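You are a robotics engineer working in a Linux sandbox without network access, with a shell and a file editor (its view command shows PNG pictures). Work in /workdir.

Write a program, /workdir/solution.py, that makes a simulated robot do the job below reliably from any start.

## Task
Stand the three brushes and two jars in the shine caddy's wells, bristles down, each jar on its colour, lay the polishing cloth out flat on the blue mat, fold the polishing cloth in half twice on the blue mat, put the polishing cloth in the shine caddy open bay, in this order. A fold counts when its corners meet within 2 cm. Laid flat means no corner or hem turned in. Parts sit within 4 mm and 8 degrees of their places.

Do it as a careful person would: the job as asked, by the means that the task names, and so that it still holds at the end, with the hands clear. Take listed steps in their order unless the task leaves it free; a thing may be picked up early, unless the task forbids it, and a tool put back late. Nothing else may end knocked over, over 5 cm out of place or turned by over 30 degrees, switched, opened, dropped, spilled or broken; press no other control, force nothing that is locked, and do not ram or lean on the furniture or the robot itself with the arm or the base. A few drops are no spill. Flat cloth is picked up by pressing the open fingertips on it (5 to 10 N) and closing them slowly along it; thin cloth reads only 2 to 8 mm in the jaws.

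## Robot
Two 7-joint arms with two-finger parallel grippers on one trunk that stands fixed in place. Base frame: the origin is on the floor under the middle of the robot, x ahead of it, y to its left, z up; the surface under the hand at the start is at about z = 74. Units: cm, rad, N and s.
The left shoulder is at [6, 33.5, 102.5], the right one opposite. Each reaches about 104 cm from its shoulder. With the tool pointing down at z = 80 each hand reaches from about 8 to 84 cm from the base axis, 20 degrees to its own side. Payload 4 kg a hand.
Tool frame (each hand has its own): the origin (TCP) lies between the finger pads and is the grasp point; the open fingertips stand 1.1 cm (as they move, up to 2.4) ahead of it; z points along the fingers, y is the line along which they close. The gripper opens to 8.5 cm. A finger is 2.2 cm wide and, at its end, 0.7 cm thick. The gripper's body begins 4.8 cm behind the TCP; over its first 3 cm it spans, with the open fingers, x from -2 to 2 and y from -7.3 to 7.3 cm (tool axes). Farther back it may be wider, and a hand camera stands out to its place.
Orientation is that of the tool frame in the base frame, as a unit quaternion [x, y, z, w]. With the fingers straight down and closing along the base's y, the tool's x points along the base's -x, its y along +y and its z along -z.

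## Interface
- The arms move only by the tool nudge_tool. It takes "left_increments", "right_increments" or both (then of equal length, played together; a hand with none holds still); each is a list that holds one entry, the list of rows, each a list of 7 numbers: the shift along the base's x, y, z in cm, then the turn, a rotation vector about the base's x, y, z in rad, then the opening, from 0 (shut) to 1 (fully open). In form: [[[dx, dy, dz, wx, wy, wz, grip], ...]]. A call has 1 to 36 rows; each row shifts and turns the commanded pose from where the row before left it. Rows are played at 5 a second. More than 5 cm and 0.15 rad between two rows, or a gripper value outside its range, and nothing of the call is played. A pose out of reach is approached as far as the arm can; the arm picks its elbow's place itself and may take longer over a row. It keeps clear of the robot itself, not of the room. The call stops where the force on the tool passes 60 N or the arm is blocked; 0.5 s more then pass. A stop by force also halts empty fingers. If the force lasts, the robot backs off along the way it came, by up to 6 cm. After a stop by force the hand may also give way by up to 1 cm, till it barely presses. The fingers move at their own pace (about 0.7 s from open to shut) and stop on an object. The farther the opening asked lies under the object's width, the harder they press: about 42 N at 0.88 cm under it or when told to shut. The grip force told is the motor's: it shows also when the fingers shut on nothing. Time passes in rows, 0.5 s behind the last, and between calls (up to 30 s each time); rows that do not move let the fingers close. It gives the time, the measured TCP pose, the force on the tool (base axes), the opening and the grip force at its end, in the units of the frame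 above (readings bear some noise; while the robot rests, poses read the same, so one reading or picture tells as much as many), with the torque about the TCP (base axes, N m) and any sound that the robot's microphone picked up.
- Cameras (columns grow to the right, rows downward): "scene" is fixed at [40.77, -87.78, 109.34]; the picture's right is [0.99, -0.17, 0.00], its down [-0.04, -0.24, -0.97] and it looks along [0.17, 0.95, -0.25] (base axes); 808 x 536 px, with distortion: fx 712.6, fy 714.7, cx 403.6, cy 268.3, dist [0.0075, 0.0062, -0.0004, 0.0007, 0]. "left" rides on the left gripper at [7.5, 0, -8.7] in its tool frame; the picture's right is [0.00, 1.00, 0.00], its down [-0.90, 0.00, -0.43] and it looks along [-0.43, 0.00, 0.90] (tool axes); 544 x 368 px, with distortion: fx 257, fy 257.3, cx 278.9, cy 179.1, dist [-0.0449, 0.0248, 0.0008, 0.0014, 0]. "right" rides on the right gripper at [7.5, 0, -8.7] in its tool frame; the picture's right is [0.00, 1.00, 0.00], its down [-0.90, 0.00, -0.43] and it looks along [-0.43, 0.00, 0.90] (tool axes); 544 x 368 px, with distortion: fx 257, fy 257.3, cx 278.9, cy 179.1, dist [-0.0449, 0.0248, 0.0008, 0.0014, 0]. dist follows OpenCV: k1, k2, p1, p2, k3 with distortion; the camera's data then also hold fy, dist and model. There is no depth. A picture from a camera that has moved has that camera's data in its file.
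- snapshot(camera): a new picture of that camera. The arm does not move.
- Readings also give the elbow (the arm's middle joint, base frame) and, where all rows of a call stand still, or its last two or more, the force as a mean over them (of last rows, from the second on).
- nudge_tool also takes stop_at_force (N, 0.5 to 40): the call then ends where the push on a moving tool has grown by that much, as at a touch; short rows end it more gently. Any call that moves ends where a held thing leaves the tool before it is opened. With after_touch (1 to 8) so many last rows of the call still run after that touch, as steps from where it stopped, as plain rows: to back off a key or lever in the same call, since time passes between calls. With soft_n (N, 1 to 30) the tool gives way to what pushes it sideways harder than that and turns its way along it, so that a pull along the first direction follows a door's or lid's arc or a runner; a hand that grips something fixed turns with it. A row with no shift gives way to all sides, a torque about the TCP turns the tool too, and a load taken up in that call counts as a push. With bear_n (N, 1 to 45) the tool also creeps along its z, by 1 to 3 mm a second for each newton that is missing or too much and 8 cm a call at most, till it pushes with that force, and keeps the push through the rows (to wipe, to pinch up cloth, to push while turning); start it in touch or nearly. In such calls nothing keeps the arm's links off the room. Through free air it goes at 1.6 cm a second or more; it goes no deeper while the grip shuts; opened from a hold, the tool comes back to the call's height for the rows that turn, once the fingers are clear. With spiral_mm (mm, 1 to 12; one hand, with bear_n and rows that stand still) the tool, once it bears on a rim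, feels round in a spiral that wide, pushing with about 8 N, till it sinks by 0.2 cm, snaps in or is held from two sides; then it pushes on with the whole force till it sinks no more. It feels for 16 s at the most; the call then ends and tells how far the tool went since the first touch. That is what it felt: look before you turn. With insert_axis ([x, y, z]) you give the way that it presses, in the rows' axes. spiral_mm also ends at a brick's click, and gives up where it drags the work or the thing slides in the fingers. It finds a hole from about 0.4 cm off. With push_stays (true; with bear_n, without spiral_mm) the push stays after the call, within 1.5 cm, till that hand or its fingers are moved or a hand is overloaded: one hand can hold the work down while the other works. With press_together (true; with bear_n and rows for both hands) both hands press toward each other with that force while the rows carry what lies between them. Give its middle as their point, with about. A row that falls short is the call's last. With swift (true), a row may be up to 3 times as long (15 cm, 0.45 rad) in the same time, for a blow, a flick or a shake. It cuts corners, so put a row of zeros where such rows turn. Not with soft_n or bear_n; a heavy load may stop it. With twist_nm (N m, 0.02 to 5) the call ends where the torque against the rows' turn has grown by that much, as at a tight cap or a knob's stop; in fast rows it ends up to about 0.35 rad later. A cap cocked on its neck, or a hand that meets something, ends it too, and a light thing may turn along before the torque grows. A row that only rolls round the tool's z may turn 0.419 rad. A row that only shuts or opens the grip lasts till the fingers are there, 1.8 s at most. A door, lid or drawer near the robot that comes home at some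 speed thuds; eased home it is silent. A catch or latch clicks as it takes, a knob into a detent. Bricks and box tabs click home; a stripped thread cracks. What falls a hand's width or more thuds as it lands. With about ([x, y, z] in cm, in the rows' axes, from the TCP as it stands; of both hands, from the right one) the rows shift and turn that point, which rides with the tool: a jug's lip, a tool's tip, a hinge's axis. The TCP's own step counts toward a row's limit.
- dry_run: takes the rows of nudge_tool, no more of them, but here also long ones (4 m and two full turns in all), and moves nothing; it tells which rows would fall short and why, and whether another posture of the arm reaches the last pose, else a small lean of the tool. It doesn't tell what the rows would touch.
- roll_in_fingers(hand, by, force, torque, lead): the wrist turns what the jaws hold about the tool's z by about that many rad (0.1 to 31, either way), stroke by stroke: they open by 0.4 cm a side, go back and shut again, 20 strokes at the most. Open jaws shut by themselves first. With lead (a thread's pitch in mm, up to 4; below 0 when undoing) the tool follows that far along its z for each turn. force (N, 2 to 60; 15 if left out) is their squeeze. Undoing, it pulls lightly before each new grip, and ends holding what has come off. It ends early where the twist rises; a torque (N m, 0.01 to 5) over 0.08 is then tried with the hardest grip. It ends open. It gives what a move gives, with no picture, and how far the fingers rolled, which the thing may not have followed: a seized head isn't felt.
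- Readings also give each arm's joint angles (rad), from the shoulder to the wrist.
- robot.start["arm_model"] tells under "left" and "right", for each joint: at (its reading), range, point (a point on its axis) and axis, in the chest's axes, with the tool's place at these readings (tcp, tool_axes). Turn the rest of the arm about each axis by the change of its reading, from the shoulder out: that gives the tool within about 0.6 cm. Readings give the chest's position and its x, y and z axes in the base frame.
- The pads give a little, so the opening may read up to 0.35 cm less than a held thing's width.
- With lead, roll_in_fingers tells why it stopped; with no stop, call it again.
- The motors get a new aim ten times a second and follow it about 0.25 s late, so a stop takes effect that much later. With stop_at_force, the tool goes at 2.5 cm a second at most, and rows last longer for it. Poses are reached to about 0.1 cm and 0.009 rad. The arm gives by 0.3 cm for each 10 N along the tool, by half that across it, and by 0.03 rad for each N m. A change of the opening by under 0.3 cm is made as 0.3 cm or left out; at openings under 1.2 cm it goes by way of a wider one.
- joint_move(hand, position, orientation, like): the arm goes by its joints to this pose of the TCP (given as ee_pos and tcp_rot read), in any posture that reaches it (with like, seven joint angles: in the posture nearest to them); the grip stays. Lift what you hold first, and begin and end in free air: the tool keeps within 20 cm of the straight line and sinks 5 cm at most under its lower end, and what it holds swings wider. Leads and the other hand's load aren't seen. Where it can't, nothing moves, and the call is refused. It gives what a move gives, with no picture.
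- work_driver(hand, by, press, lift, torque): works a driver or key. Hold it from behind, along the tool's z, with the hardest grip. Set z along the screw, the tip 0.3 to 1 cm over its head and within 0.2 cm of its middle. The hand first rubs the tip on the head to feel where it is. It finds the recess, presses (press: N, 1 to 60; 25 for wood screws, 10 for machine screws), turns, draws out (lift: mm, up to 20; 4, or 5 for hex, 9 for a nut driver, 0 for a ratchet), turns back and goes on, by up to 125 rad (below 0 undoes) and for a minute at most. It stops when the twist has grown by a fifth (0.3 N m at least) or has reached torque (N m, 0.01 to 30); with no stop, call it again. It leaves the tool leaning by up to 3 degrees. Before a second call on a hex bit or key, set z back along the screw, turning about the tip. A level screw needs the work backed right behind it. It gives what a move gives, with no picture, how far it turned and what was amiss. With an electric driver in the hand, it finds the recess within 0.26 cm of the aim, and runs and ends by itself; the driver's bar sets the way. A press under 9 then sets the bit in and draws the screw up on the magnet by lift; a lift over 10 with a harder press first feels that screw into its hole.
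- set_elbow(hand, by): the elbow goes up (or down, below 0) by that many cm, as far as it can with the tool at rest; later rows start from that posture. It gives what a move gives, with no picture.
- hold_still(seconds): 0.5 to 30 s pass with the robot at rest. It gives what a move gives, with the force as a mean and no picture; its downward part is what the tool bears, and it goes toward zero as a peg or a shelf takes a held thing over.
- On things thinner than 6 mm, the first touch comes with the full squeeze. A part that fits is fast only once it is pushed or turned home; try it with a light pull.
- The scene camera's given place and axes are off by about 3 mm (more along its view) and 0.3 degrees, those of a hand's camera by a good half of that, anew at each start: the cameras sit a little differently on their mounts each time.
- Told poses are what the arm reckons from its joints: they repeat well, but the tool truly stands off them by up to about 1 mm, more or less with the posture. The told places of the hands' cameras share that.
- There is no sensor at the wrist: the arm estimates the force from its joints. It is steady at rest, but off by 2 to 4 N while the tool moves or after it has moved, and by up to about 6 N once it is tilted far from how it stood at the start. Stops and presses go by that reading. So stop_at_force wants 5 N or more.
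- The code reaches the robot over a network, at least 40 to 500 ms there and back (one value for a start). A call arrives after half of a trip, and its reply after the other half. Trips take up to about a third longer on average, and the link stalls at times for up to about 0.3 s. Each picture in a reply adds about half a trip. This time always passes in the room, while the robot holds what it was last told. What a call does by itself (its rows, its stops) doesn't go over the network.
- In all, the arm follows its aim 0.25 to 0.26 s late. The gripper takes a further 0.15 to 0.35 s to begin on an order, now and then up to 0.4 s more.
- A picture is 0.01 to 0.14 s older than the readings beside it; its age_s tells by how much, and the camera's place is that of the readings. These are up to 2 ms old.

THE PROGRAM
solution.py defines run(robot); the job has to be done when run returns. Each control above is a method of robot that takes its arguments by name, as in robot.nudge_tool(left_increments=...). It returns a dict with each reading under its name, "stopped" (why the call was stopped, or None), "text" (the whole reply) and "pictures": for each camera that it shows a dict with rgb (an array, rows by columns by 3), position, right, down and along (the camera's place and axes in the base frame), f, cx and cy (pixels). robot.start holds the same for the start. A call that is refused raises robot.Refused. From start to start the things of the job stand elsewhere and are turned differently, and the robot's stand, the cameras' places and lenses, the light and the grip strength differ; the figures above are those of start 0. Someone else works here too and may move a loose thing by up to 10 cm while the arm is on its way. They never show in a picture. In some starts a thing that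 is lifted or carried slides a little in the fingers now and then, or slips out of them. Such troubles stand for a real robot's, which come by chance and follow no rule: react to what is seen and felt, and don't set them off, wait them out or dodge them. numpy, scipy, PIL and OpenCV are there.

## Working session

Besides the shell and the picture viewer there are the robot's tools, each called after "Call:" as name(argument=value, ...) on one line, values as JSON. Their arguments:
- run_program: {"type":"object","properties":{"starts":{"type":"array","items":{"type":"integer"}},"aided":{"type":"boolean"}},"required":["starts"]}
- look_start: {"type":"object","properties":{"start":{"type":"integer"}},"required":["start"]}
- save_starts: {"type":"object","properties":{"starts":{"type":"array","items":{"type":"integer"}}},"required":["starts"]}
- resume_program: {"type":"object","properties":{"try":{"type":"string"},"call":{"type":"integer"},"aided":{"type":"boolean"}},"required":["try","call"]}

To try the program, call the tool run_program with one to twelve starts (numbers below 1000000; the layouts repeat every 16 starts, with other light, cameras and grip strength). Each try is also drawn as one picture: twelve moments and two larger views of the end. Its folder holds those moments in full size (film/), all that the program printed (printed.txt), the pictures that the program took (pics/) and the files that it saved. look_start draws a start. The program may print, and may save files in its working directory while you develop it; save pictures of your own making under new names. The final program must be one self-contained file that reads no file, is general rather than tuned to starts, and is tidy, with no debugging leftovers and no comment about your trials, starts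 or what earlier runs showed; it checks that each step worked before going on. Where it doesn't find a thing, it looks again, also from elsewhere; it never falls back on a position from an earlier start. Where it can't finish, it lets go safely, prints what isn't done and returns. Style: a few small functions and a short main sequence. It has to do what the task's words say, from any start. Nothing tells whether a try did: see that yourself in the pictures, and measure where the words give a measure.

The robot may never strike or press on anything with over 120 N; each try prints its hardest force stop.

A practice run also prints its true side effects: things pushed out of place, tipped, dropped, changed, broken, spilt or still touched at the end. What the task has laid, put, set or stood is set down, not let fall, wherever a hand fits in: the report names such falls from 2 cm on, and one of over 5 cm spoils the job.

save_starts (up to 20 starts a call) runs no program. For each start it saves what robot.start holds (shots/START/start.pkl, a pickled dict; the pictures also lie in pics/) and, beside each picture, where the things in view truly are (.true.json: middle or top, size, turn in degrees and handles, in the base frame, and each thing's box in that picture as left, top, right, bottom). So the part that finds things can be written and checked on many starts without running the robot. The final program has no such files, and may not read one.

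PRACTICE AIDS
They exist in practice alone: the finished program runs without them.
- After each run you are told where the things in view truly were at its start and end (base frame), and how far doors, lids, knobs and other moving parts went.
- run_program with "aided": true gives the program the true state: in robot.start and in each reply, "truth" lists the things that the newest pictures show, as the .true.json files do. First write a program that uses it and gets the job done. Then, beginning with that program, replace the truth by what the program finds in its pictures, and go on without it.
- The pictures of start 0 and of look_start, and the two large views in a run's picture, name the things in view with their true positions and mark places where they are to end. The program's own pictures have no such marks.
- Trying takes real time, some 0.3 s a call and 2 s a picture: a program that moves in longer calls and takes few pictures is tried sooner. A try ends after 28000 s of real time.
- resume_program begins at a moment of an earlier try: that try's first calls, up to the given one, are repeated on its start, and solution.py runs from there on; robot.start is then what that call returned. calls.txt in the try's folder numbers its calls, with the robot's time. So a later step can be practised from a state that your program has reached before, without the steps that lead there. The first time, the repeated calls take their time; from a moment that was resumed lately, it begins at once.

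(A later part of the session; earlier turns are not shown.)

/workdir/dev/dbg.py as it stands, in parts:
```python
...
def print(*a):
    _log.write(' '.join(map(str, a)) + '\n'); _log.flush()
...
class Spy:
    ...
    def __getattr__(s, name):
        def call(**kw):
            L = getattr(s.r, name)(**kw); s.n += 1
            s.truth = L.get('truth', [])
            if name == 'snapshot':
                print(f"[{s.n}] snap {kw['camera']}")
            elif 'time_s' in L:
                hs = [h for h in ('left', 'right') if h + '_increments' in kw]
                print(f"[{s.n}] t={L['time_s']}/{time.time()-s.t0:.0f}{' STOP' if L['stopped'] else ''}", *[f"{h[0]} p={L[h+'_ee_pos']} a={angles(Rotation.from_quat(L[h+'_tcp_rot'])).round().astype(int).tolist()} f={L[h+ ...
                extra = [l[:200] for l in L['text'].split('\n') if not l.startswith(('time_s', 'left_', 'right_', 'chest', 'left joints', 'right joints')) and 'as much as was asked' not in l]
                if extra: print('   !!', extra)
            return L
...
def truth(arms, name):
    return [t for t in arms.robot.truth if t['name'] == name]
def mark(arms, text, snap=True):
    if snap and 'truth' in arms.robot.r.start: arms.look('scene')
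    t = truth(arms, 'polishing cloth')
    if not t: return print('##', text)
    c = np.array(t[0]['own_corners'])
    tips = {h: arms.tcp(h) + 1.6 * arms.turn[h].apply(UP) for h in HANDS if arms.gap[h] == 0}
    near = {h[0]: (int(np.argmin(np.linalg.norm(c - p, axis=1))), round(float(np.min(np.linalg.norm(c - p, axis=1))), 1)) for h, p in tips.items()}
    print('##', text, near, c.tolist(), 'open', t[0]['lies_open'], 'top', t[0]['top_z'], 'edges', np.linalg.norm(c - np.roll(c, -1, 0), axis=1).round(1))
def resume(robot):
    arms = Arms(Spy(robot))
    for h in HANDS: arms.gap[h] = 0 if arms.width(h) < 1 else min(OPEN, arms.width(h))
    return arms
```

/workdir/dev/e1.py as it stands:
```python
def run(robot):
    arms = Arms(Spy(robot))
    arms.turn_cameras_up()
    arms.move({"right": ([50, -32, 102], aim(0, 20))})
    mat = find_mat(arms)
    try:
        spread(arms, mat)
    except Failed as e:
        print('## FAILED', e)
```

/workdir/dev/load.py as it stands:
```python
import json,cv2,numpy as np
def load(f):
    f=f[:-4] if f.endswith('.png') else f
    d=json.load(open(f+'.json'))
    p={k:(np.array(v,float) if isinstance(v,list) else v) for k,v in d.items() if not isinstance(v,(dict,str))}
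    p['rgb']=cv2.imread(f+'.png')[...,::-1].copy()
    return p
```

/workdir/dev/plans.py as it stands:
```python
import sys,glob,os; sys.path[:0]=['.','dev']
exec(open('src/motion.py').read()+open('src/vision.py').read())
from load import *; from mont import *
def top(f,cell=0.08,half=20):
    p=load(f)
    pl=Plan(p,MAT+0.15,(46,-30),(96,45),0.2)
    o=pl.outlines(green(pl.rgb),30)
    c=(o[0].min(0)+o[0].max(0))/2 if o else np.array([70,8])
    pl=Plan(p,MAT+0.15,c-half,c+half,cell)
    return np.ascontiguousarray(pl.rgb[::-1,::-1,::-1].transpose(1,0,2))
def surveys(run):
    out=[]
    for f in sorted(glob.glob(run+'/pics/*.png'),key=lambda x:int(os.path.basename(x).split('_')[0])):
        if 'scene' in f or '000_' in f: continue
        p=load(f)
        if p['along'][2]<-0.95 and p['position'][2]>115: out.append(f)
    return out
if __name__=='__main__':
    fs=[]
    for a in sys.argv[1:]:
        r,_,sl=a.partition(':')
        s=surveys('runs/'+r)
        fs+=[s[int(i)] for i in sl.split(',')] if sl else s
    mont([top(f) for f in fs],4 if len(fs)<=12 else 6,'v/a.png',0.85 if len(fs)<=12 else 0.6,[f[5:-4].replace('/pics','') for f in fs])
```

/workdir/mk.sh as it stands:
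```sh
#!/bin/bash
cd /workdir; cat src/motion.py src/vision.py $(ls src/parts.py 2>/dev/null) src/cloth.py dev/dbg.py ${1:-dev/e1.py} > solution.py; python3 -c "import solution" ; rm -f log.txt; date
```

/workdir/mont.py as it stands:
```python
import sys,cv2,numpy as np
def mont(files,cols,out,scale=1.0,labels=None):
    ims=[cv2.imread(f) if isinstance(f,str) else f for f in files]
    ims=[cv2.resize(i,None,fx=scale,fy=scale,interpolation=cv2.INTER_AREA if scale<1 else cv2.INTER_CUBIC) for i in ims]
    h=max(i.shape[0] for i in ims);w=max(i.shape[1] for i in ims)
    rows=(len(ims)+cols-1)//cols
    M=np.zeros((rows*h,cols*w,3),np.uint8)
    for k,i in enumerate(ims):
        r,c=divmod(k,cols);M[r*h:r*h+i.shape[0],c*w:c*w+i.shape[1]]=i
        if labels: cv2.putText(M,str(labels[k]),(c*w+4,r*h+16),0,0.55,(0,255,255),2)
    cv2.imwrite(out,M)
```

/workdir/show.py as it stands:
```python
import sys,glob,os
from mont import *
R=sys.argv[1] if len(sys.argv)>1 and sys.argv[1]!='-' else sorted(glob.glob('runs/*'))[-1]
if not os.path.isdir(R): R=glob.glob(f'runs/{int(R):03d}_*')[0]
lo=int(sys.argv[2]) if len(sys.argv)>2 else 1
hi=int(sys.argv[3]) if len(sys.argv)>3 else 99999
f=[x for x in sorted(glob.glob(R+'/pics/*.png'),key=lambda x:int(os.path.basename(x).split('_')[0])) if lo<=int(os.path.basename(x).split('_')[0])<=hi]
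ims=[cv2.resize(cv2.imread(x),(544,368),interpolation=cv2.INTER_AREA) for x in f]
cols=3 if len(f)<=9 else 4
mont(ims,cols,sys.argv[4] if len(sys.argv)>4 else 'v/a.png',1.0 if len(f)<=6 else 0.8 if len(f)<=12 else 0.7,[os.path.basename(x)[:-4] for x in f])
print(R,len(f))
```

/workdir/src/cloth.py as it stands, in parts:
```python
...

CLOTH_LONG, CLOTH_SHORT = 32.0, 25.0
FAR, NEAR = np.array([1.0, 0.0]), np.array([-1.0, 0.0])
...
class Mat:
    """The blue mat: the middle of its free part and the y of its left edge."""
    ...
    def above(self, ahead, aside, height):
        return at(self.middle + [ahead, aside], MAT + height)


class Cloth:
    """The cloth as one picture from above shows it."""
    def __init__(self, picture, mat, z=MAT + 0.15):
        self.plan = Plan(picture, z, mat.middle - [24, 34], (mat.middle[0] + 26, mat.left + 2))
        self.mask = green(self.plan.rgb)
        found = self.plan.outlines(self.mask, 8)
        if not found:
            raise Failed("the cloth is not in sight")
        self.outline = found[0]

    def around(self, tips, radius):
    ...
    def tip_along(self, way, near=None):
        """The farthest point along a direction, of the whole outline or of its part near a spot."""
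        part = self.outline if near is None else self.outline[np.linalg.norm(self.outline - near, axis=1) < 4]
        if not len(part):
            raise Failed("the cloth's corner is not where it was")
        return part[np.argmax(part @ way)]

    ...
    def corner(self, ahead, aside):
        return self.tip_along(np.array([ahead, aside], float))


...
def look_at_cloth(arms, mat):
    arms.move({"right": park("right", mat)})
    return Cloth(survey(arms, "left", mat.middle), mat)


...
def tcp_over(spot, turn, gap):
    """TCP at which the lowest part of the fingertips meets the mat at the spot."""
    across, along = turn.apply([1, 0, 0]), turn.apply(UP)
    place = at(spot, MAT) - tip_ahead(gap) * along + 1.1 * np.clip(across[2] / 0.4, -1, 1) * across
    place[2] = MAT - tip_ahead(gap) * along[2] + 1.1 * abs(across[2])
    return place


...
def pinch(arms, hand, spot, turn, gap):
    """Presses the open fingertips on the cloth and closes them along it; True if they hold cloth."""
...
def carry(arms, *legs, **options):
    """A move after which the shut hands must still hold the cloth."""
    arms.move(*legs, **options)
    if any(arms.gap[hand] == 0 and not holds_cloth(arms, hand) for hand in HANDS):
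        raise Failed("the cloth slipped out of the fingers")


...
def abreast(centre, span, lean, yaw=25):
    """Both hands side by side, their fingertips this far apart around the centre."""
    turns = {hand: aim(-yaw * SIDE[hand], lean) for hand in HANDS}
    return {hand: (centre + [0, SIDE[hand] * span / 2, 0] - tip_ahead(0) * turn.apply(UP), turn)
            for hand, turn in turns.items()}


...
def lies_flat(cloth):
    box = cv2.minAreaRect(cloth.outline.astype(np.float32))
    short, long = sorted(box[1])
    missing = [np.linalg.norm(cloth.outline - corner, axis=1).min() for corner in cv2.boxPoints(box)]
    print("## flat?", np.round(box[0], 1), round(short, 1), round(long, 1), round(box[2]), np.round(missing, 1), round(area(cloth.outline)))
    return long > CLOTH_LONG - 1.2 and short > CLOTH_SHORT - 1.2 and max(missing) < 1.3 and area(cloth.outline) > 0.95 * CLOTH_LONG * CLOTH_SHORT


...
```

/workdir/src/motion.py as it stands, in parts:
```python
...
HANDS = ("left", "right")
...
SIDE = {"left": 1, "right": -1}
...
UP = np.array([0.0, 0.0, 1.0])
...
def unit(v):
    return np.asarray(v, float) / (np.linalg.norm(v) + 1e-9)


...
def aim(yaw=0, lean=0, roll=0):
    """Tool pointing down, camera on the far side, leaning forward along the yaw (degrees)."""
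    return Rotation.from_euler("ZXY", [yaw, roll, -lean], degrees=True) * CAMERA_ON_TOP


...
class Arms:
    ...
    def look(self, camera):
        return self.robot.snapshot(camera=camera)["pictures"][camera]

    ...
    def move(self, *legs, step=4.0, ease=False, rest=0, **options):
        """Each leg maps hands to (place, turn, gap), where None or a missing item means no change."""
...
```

View /workdir/v/a.png

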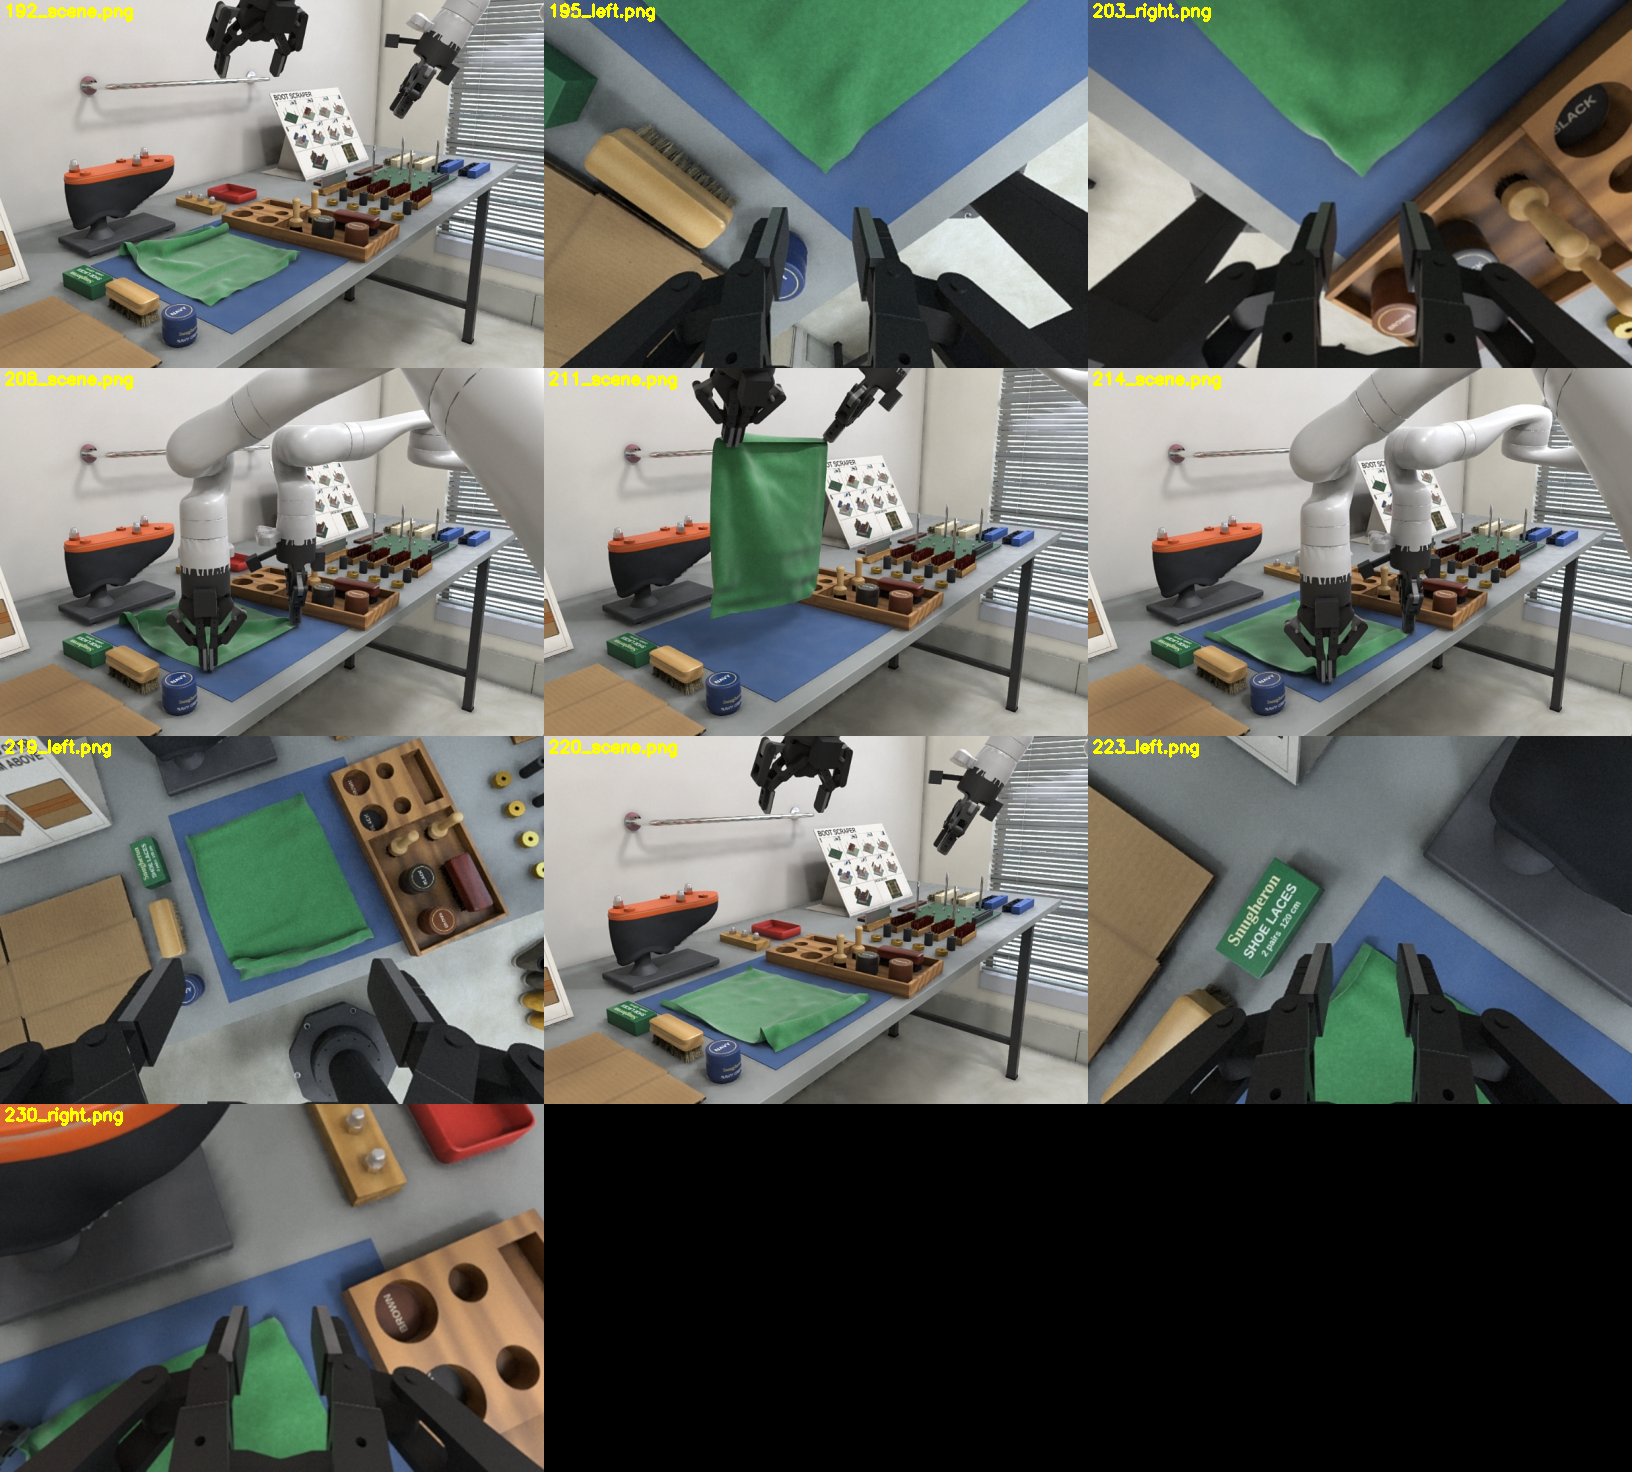

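```bash
cd /workdir && sed -n '60,76p' runs/010_start4/calls.txt | cut -c1-120; grep -n -m3 "^mat" runs/010_start4/log.txt; python3 - <<'E'
s=open('/workdir/dev/dbg.py').read()
s=s.replace("extra = [l[:200] for","extra = [l[:120] for")
open('/workdir/dev/dbg.py','w').write(s)
E
cat > lg.sh <<'E'
#!/bin/bash
for r in /workdir/runs/$1*; do echo "== $(basename $r) $(grep -o 't=[0-9./]*' $r/log.txt | tail -1)"; grep -e '^##' -e '!!' $r/log.txt | sed -E 's/\[\[.*\]\]//; s/top [0-9.]+ //; s/^## //; s/ +/ /g; s/, approached as far as the arm can: row [0-9]+ \(row [0-9]+//; s/(!!.{50}).*/\1/' | tr -d "'" | uniq | cut -c1-${2:-130} | head -${3:-40}; done
E
cat > dev/e2.py <<'E'
def take_near(arms, mat, lean, yaw, inset, gap):
    cloth = look_at_cloth(arms, mat)
    for hand in HANDS:
        tip, inward = cloth.corner(-1, SIDE[hand]), -unit([-1, SIDE[hand]])
        turn = aim(-yaw * SIDE[hand], lean)
        arms.move({hand: (None, None, gap)}, {hand: (tcp_over(tip + inset * inward, turn, gap) + 7 * UP - 3 * turn.apply(UP), turn)})
        tip = Cloth(arms.look(hand), mat).tip_along(-inward, tip)
        print('## pinch', pinch(arms, hand, tip + inset * inward, turn, gap))
    mark(arms, 'took')
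def run(robot):
    arms = resume(robot)
    mat = Mat([70.8, 13], 31)
    lean, yaw = 50, 40
    take_near(arms, mat, lean, yaw, 1.3, 3.2)
    span = 22.8
    carry(arms, abreast(mat.above(0, 0, 25), span, 25, yaw), abreast(mat.above(8, 0, 37), span, 35, yaw), step=3)
    mark(arms, 'up')
    carry(arms, abreast(mat.above(19, 0, 36.5), span, 52, 30), ease=True, rest=4, step=2)
    mark(arms, 'far')
    carry(arms, abreast(mat.above(17.5, 0, 33), span, 48, 30), abreast(mat.above(2, 0, 17.2), span, 30, yaw), abreast(mat.above(-12, 0, 3.5), span, lean, yaw),
          abreast(mat.above(-15.6, 0, 1.2), span, lean, yaw), step=1.5)
    mark(arms, 'laid')
    arms.move({hand: (None, None, 5) for hand in HANDS}, rest=1)
    mark(arms, 'opened')
    arms.move({hand: (arms.place[hand] - 5 * arms.turn[hand].apply(UP),) for hand in HANDS}, {hand: (arms.place[hand] + [-4, 0, 14],) for hand in HANDS})
    lies_flat(look_at_cloth(arms, mat))
    mark(arms, 'end')
E
./mk.sh dev/e2.py
```

```text
60 118.6 s nudge_tool
61 118.8 s snapshot
62 120.4 s nudge_tool
63 122.1 s nudge_tool
64 128.4 s nudge_tool
65 129.3 s nudge_tool
66 130.3 s nudge_tool
67 133.7 s nudge_tool
68 134.0 s snapshot
69 135.6 s nudge_tool
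70 137.3 s nudge_tool
71 139.8 s nudge_tool
72 140.9 s nudge_tool
73 141.2 s snapshot
74 145.1 s nudge_tool
75 147.2 s nudge_tool
76 147.5 s snapshot
5:mat [52.6 -4.8] [89.4 30.8]
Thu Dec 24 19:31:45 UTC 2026
```

```bash
cd /workdir && for s in 1 4; do grep -B3 '^## look' runs/010_start$s/log.txt | grep -v '^--' | cut -c1-60 | paste - - - - | cut -c1-8,120-160 | head -6; done
```

```text
[6] t=10, [68.4, -2.7, 74.2], [84.4, -0
[62] t=1.3], [89.4, -6.6, 74.2], [87.4, 1
[112] t=75.4], [58.3, -1.7, 74.2], [68.7, 1
[162] t=76.1], [61.5, -7.0, 74.2], [60.1, 1
[189] t=75.7], [54.7, -7.5, 74.3], [55.4, 1
[224] t=75.6], [54.8, -7.5, 74.3], [54.7, 1
[6] t=10], [68.8, 5.5, 74.2], [83.0, 1.
[56] t=1.2], [86.1, 3.5, 74.2], [86.3, 24
[83] t=13], [83.4, 0.7, 74.2], [84.3, 23.
[110] t=5.8], [83.9, 0.4, 74.2], [83.8, 23.
[146] t=5.3], [84.2, 1.4, 74.2], [83.8, 24.
[173] t=6.0], [84.9, 0.7, 74.2], [84.0, 24.
```

Call:
resume_program(try="010_start4", call=56, aided=true)

```text
start 4: the program ran to its end; ended at 166 s after 29 calls; force stops 0; side effects: none; picture: runs/011_start4/film.png
truly, at the start (base frame, cm): black cream jar middle [65.2, -13.6, 76.9], turned 0.0 degrees; brown cream jar middle [57.4, -13.6, 76.9], turned 0.0 degrees; dauber brush middle [71.8, -13.3, 78.7], turned -90.0 degrees; dauber brush middle [71.8, -21.3, 78.7], turned -90.0 degrees; shine brush middle [61.2, -21.3, 76.8], turned 0.0 degrees; polishing cloth middle [77.2, 4.6, 76.1], its own corners [[70.2, 12.6, 77.3], [68.8, 5.5, 74.2], [83.0, 1.4, 74.2], [86.7, 10.8, 76.1]], 25% lying open; blue mat top [70.8, 13.0, 74.1], turned -90.0 degrees; shine caddy open bay top [64.3, -17.3, 74.8], turned 0.0 degrees; thumb nut middle [55.8, -31.2, 74.7], turned -90.0 degrees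; spacer middle [55.8, -36.8, 75.7], turned -90.0 degrees; thumb nut middle [62.0, -31.2, 74.7], turned -90.0 degrees; spacer middle [62.0, -36.8, 75.7], turned -90.0 degrees; thumb nut middle [68.2, -31.2, 74.7], turned -90.0 degrees; spacer middle [68.2, -36.8, 75.7], turned -90.0 degrees; sole brush middle [56.3, -46.5, 76.0], turned -88.0 degrees; sole brush middle [62.5, -46.5, 76.0], turned -91.0 degrees
truly, at the end (base frame, cm): black cream jar middle [65.2, -13.6, 76.9], turned 0.0 degrees; brown cream jar middle [57.5, -13.7, 76.9], turned 0.0 degrees; dauber brush middle [71.8, -13.3, 78.7], turned -90.0 degrees; dauber brush middle [71.8, -21.3, 78.7], turned -90.0 degrees; shine brush middle [61.2, -21.3, 76.8], turned 0.0 degrees; polishing cloth middle [69.7, 12.5, 74.3], its own corners [[53.3, 0.7, 74.8], [85.1, 0.0, 74.2], [85.7, 24.5, 75.4], [53.9, 24.8, 74.2]], 96% lying open; blue mat top [70.8, 13.0, 74.1], turned -90.0 degrees; shine caddy open bay top [64.3, -17.3, 74.8], turned 0.0 degrees; thumb nut middle [55.8, -31.2, 74.7], turned -90.0 degrees; thumb nut middle [62.0, -31.2, 74.7], turned -90.0 degrees; spacer middle [55.8, -36.8, 75.7], turned -90.0 degrees; spacer middle [62.0, -36.8, 75.7], turned -90.0 degrees; thumb nut middle [68.2, -31.2, 74.7], turned -90.0 degrees; shine caddy middle [71.0, -17.3, 75.4], turned 0.0 degrees; spacer middle [68.2, -36.8, 75.7], turned -90.0 degrees; thumb nut middle [74.4, -31.2, 74.7], turned -90.0 degrees
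truly, parts that move: brown carton right wall turns from 90 (shut) to 0 (open) degrees: 2 at the start, 2 to 2 on the way, 2 at the end; brown carton right bottom flap turns from 90 (shut) to 0 (open) degrees: -0 at the start, -0 to -0 on the way, -0 at the end; brown carton back bottom flap turns from 90 (shut) to 0 (open) degrees: 0 at the start, 0 to 0 on the way, 0 at the end; brown carton back wall turns from 90 (shut) to 0 (open) degrees: 178 at the start, 178 to 178 on the way, 178 at the end; brown carton back top flap turns from 90 (shut) to 0 (open) degrees: 0 at the start, 0 to 0 on the way, 0 at the end
```

```bash
cd /workdir; ./lg.sh 011; python3 show.py
```

```text
== 011_start4 t=165.0/71
pinch True
took {l: (3, 1.8), r: (0, 1.8)} open 0.78 edges [23.9 20.8 28.4 24. ]
up {l: (3, 1.7), r: (0, 1.8)} open 0.12 edges [29.2 23.4 30.2 24.5]
far {l: (3, 1.8), r: (0, 1.8)} open 0.11 edges [27.9 23.1 30.2 24.1]
laid {l: (3, 1.7), r: (0, 1.8)} open 0.93 edges [31.6 24.5 31.9 24.5]
opened {} open 0.96 edges [31.8 24.5 31.8 24.1]
flat? [70.1 12.4] 26.0 32.7 89 [1.1 1.3 0.5 0.9] 813
end {} open 0.96 edges [31.8 24.5 31.8 24.1]
runs/011_start4 10
```

View /workdir/v/a.png

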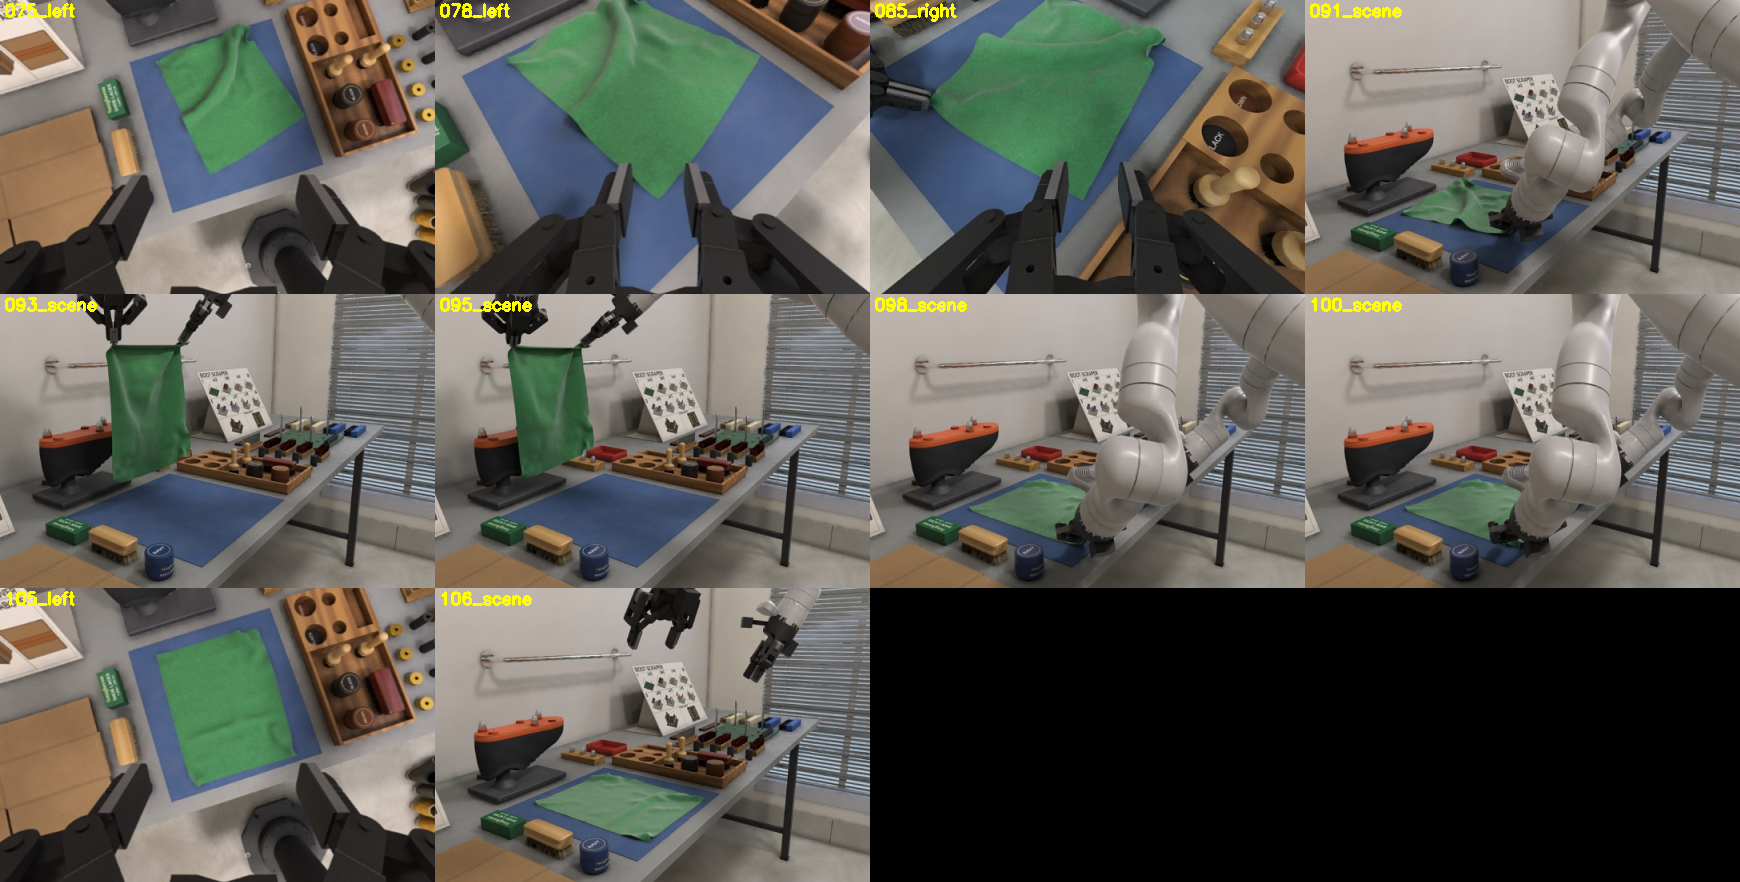

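```bash
cd /workdir && python3 -c "
import sys; sys.path[:0]=['.','dev']
from plans import *
a=top('runs/011_start4/pics/105_left.png',0.05)
b=cv2.resize(cv2.imread('runs/011_start4/pics/106_scene.png')[290:470,170:520],None,fx=2.6,fy=2.6,interpolation=cv2.INTER_CUBIC)
mont([a,b],2,'v/a.png')"
```

```text
(no output)
```

View /workdir/v/a.png

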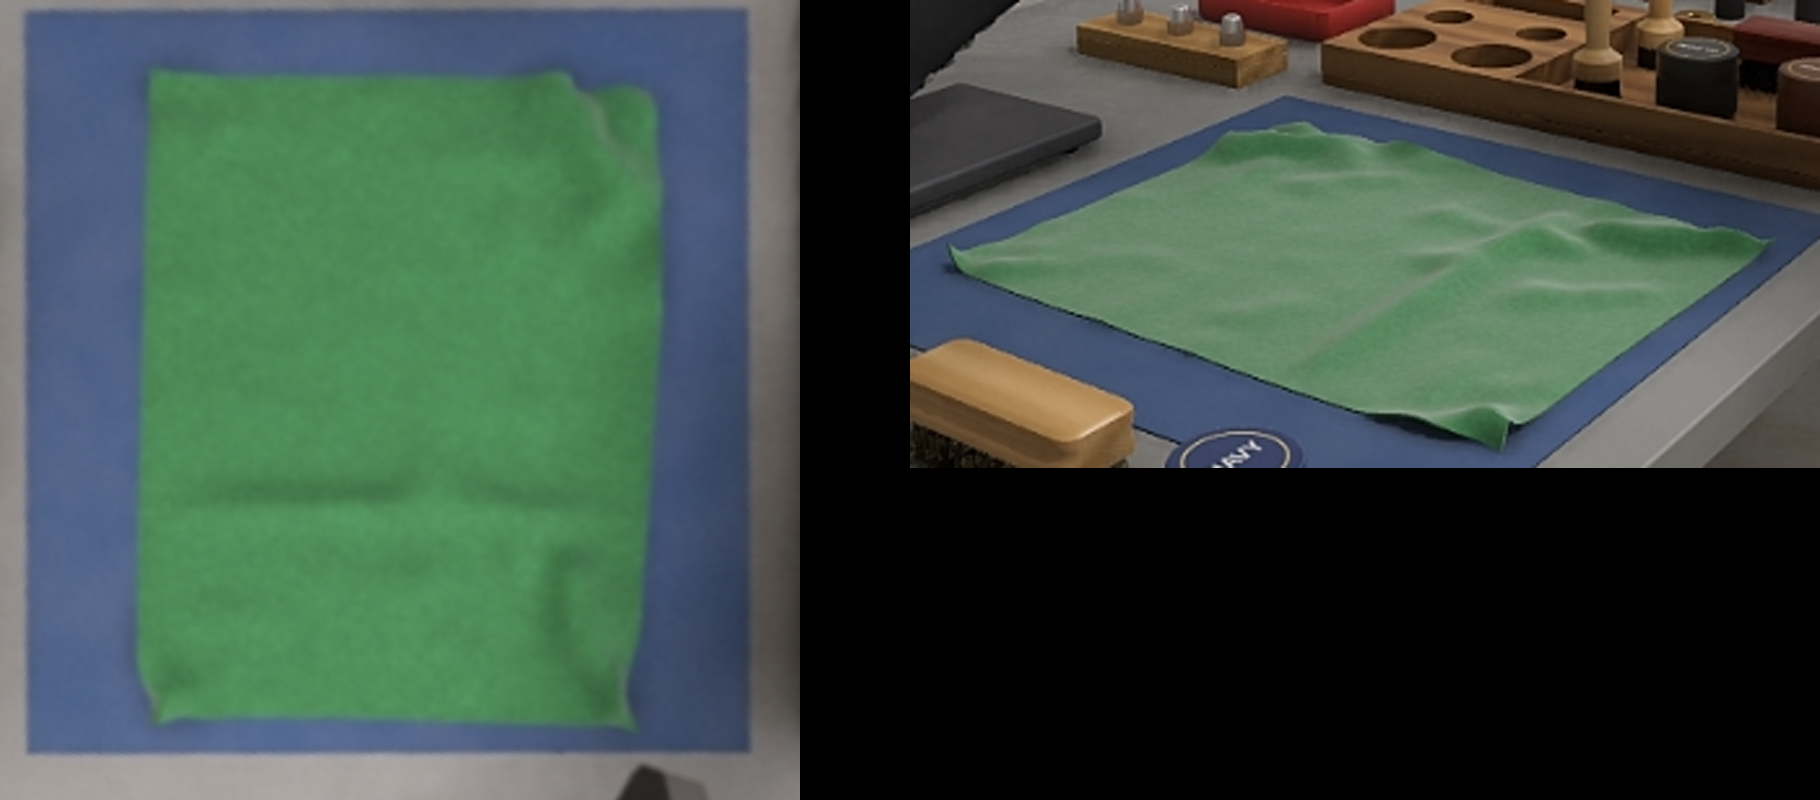

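```bash
cd /workdir && tail -3 runs/011_start4/calls.txt; sed -i 's/CLOTH_LONG, CLOTH_SHORT = 32.0, 25.0/CLOTH_LONG, CLOTH_SHORT = 33.0, 25.7/' src/cloth.py; cat >> dev/dbg.py <<'E'
def meet(arms):
    c = np.array(truth(arms, 'polishing cloth')[0]['own_corners'])
    print('## meet', [[i, j, round(float(np.linalg.norm(c[i] - c[j])), 1)] for i in range(4) for j in range(i) if np.linalg.norm(c[i] - c[j]) < 8], str(c.tolist()).replace('[[', '(').replace(']]', ')'))
E
cat > dev/e3.py <<'E'
def run(robot):
    arms = resume(robot)
    mat = Mat([70.8, 13], 31)
    cloth = look_at_cloth(arms, mat)
    near = {h: cloth.corner(-1, SIDE[h]) for h in HANDS}
    gap = 3.2
    for hand in HANDS:
        tip, inward = cloth.corner(1, SIDE[hand]), -unit([1, SIDE[hand]])
        turn = aim(0, 36)
        arms.move({hand: (None, None, gap)}, {hand: (tcp_over(tip + 1.3 * inward, turn, gap) + 7 * UP - 3 * turn.apply(UP), turn)})
        tip = Cloth(arms.look(hand), mat).tip_along(-inward, tip)
        print('## pinch', tip, pinch(arms, hand, tip + 1.5 * inward, turn, gap))
    mark(arms, 'took')
    span = 23.0
    y = (near['left'][1] + near['right'][1]) / 2 - 13
    x = (near['left'][0] + near['right'][0]) / 2 - 70.8
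    carry(arms, abreast(mat.above(11, y, 6), span, 45, 5), abreast(mat.above(0, y, 11), span, 65, 5), step=1.5)
    mark(arms, 'up')
    carry(arms, abreast(mat.above(-10, y, 7), span, 78, 5), abreast(mat.above(x + 1.5, y, 2.5), span, 80, 5), step=1.5)
    mark(arms, 'over'); meet(arms)
    arms.move({hand: (None, None, 4) for hand in HANDS}, rest=1)
    mark(arms, 'opened'); meet(arms)
    arms.move({hand: (arms.place[hand] - 5 * arms.turn[hand].apply(UP),) for hand in HANDS}, {hand: (arms.place[hand] + [-4, 0, 14], aim(0, 40)) for hand in HANDS})
    look_at_cloth(arms, mat)
    mark(arms, 'end'); meet(arms)
E
./mk.sh dev/e3.py
```

```text
83 165.0 s nudge_tool
84 165.3 s snapshot
85 165.8 s snapshot
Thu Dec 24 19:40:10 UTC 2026
```

Call:
resume_program(try="011_start4", call=83, aided=true)

```text
start 4: the program crashed; ended at 172 s after 5 calls; force stops 0; side effects: none; picture: runs/012_start4/film.png
truly, at the start (base frame, cm): black cream jar middle [65.2, -13.6, 76.9], turned 0.0 degrees; brown cream jar middle [57.4, -13.6, 76.9], turned 0.0 degrees; dauber brush middle [71.8, -13.3, 78.7], turned -90.0 degrees; dauber brush middle [71.8, -21.3, 78.7], turned -90.0 degrees; shine brush middle [61.2, -21.3, 76.8], turned 0.0 degrees; polishing cloth middle [77.2, 4.6, 76.1], its own corners [[70.2, 12.6, 77.3], [68.8, 5.5, 74.2], [83.0, 1.4, 74.2], [86.7, 10.8, 76.1]], 25% lying open; blue mat top [70.8, 13.0, 74.1], turned -90.0 degrees; shine caddy open bay top [64.3, -17.3, 74.8], turned 0.0 degrees; thumb nut middle [55.8, -31.2, 74.7], turned -90.0 degrees; spacer middle [55.8, -36.8, 75.7], turned -90.0 degrees; thumb nut middle [62.0, -31.2, 74.7], turned -90.0 degrees; spacer middle [62.0, -36.8, 75.7], turned -90.0 degrees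; thumb nut middle [68.2, -31.2, 74.7], turned -90.0 degrees; spacer middle [68.2, -36.8, 75.7], turned -90.0 degrees; sole brush middle [56.3, -46.5, 76.0], turned -88.0 degrees; sole brush middle [62.5, -46.5, 76.0], turned -91.0 degrees
truly, at the end (base frame, cm): black cream jar middle [65.2, -13.6, 76.9], turned 0.0 degrees; brown cream jar middle [57.5, -13.7, 76.9], turned 0.0 degrees; dauber brush middle [71.8, -13.3, 78.7], turned -90.0 degrees; dauber brush middle [71.8, -21.3, 78.7], turned -90.0 degrees; shine brush middle [61.2, -21.3, 76.8], turned 0.0 degrees; polishing cloth middle [69.7, 12.5, 74.3], its own corners [[53.3, 0.7, 74.8], [85.1, 0.0, 74.2], [85.7, 24.5, 75.4], [53.9, 24.8, 74.2]], 96% lying open; blue mat top [70.8, 13.0, 74.1], turned -90.0 degrees; shine caddy open bay top [64.3, -17.3, 74.8], turned 0.0 degrees; shiny stud middle [95.4, 14.8, 90.8], turned -90.0 degrees; lace box middle [81.0, 36.3, 75.3], turned 2.0 degrees; football boot middle [98.3, 16.0, 82.0], turned -90.0 degrees; shiny stud middle [100.4, 26.3, 90.8], turned -90.0 degrees; suede brush middle [68.3, 36.3, 76.0], turned -2.0 degrees; shiny stud middle [100.9, 8.8, 90.8], turned -90.0 degrees; brown carton right top flap middle [76.3, 50.5, 74.5], turned to -0.0 degrees (shut 90.0, open 0.0); navy cream jar middle [57.3, 36.3, 76.1], turned -90.0 degrees
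truly, parts that move: brown carton back bottom flap turns from 90 (shut) to 0 (open) degrees: 0 at the start, 0 to 0 on the way, 0 at the end; brown carton back wall turns from 90 (shut) to 0 (open) degrees: 178 at the start, 178 to 178 on the way, 178 at the end; brown carton right top flap turns from 90 (shut) to 0 (open) degrees: -0 at the start, -0 to -0 on the way, -0 at the end
Traceback (most recent call last):
  File "solution.py", line 582, in run
    tip = Cloth(arms.look(hand), mat).tip_along(-inward, tip)
  File "solution.py", line 274, in tip_along
    raise Failed("the cloth's corner is not where it was")
<run_path>.Failed: the cloth's corner is not where it was
```

```bash
cd /workdir; ./lg.sh 012 200; python3 show.py
```

```text
== 012_start4 t=171.1/4
runs/012_start4 2
```

View /workdir/v/a.png

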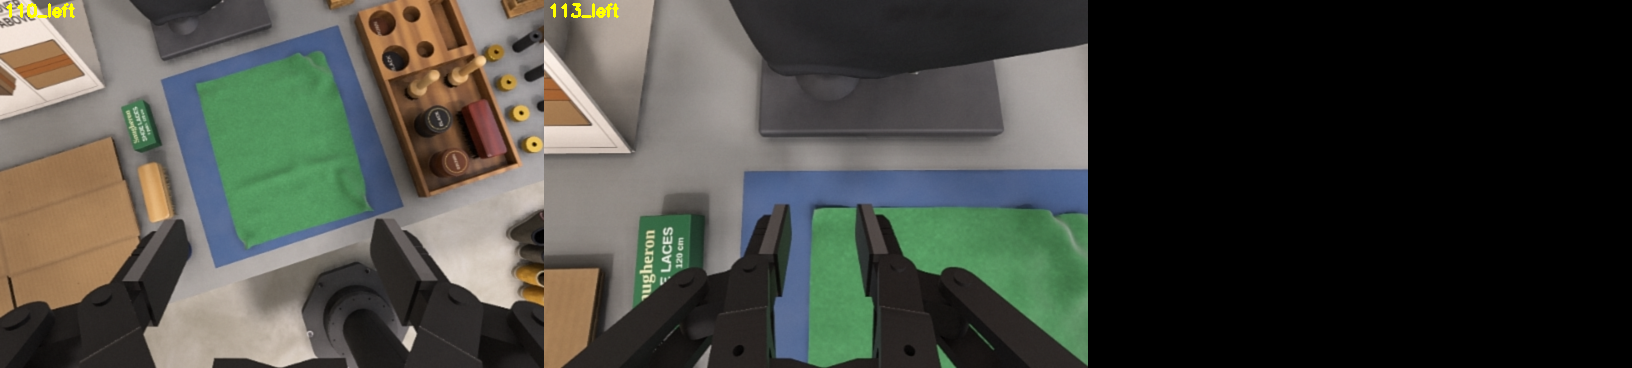

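```bash
cd /workdir && python3 - <<'E'
s=open('src/cloth.py').read()
s=s.replace("        self.outline = found[0]\n","        self.outline, self.rims = found[0], np.vstack(found)\n")
s=s.replace("part = self.outline if near is None else self.outline[np.linalg.norm(self.outline - near, axis=1) < 4]","part = self.outline if near is None else self.rims[np.linalg.norm(self.rims - near, axis=1) < 4]")
open('src/cloth.py','w').write(s)
s=open('dev/e3.py').read()
s=s.replace("+ 7 * UP - 3 * turn.apply(UP)","+ 1 * UP - 9 * turn.apply(UP)")
open('dev/e3.py','w').write(s)
E
./mk.sh dev/e3.py
```

```text
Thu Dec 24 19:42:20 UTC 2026
```

Call:
resume_program(try="011_start4", call=83, aided=true)

```text
start 4: the program ran to its end; ended at 211 s after 27 calls; force stops 0; side effects: none; picture: runs/013_start4/film.png
truly, at the start (base frame, cm): black cream jar middle [65.2, -13.6, 76.9], turned 0.0 degrees; brown cream jar middle [57.4, -13.6, 76.9], turned 0.0 degrees; dauber brush middle [71.8, -13.3, 78.7], turned -90.0 degrees; dauber brush middle [71.8, -21.3, 78.7], turned -90.0 degrees; shine brush middle [61.2, -21.3, 76.8], turned 0.0 degrees; polishing cloth middle [77.2, 4.6, 76.1], its own corners [[70.2, 12.6, 77.3], [68.8, 5.5, 74.2], [83.0, 1.4, 74.2], [86.7, 10.8, 76.1]], 25% lying open; blue mat top [70.8, 13.0, 74.1], turned -90.0 degrees; shine caddy open bay top [64.3, -17.3, 74.8], turned 0.0 degrees; thumb nut middle [55.8, -31.2, 74.7], turned -90.0 degrees; spacer middle [55.8, -36.8, 75.7], turned -90.0 degrees; thumb nut middle [62.0, -31.2, 74.7], turned -90.0 degrees; spacer middle [62.0, -36.8, 75.7], turned -90.0 degrees; thumb nut middle [68.2, -31.2, 74.7], turned -90.0 degrees; spacer middle [68.2, -36.8, 75.7], turned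 -90.0 degrees; sole brush middle [56.3, -46.5, 76.0], turned -88.0 degrees; sole brush middle [62.5, -46.5, 76.0], turned -91.0 degrees
truly, at the end (base frame, cm): black cream jar middle [65.2, -13.6, 76.9], turned 0.0 degrees; brown cream jar middle [57.5, -13.7, 76.9], turned 0.0 degrees; dauber brush middle [71.8, -13.3, 78.7], turned -90.0 degrees; dauber brush middle [71.8, -21.3, 78.7], turned -90.0 degrees; shine brush middle [61.2, -21.3, 76.8], turned 0.0 degrees; polishing cloth middle [59.8, 12.5, 74.5], its own corners [[53.5, 0.5, 74.4], [57.4, 1.9, 74.9], [54.0, 22.8, 77.0], [53.6, 25.3, 74.2]], 46% lying open; blue mat top [70.8, 13.0, 74.1], turned -90.0 degrees; shine caddy open bay top [64.3, -17.3, 74.8], turned 0.0 degrees; navy cream jar middle [57.3, 36.3, 76.1], turned -90.0 degrees; suede brush middle [68.3, 36.3, 76.0], turned -2.0 degrees; brown carton right bottom flap middle [58.3, 50.5, 74.5], turned to -0.0 degrees (shut 90.0, open 0.0); brown carton back bottom flap middle [57.9, 54.0, 75.2], turned to 0.0 degrees (shut 90.0, open 0.0); thumb nut middle [55.8, -31.2, 74.7], turned -90.0 degrees; brown carton right wall middle [67.3, 50.5, 74.5], turned to 2.0 degrees (shut 90.0, open 0.0); thumb nut middle [62.0, -31.2, 74.7], turned -90.0 degrees; spacer middle [55.8, -36.8, 75.7], turned -90.0 degrees
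truly, parts that move: brown carton right top flap turns from 90 (shut) to 0 (open) degrees: -0 at the start, -0 to -0 on the way, -0 at the end; brown carton right wall turns from 90 (shut) to 0 (open) degrees: 2 at the start, 2 to 2 on the way, 2 at the end; brown carton back bottom flap turns from 90 (shut) to 0 (open) degrees: 0 at the start, 0 to 0 on the way, 0 at the end; brown carton back wall turns from 90 (shut) to 0 (open) degrees: 178 at the start, 178 to 178 on the way, 178 at the end; brown carton right bottom flap turns from 90 (shut) to 0 (open) degrees: -0 at the start, -0 to -0 on the way, -0 at the end
```

```bash
cd /workdir; ./lg.sh 013 200; python3 show.py
```

```text
== 013_start4 t=210.0/70
pinch [85.9 24.5] True
pinch [85.9 1.3] True
took {l: (2, 0.2), r: (1, 1.5)} open 0.94 edges [32.3 21.2 31.5 24.5]
up {l: (2, 0.2), r: (1, 1.5)} open 0.56 edges [20. 22.5 19.6 24.5]
over {l: (2, 0.2), r: (1, 1.5)} open 0.45 edges [ 3.2 22.8 3. 24.9]
meet (53.5, 0.5, 74.2], [55.8, 1.4, 76.3], [54.5, 24.2, 76.8], [53.5, 25.4, 74.2)
opened {} open 0.46 edges [ 4.1 21.1 3.8 24.8]
meet (53.5, 0.5, 74.4], [57.3, 2.0, 75.1], [54.0, 22.8, 77.0], [53.6, 25.3, 74.2)
 !! [left hand out of reach: joint 2, 4, 6 at its en
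end {} open 0.46 edges [ 4.2 21.3 3.8 24.8]
meet (53.5, 0.5, 74.4], [57.4, 1.9, 74.9], [54.0, 22.8, 77.0], [53.6, 25.3, 74.2)
runs/013_start4 9
```

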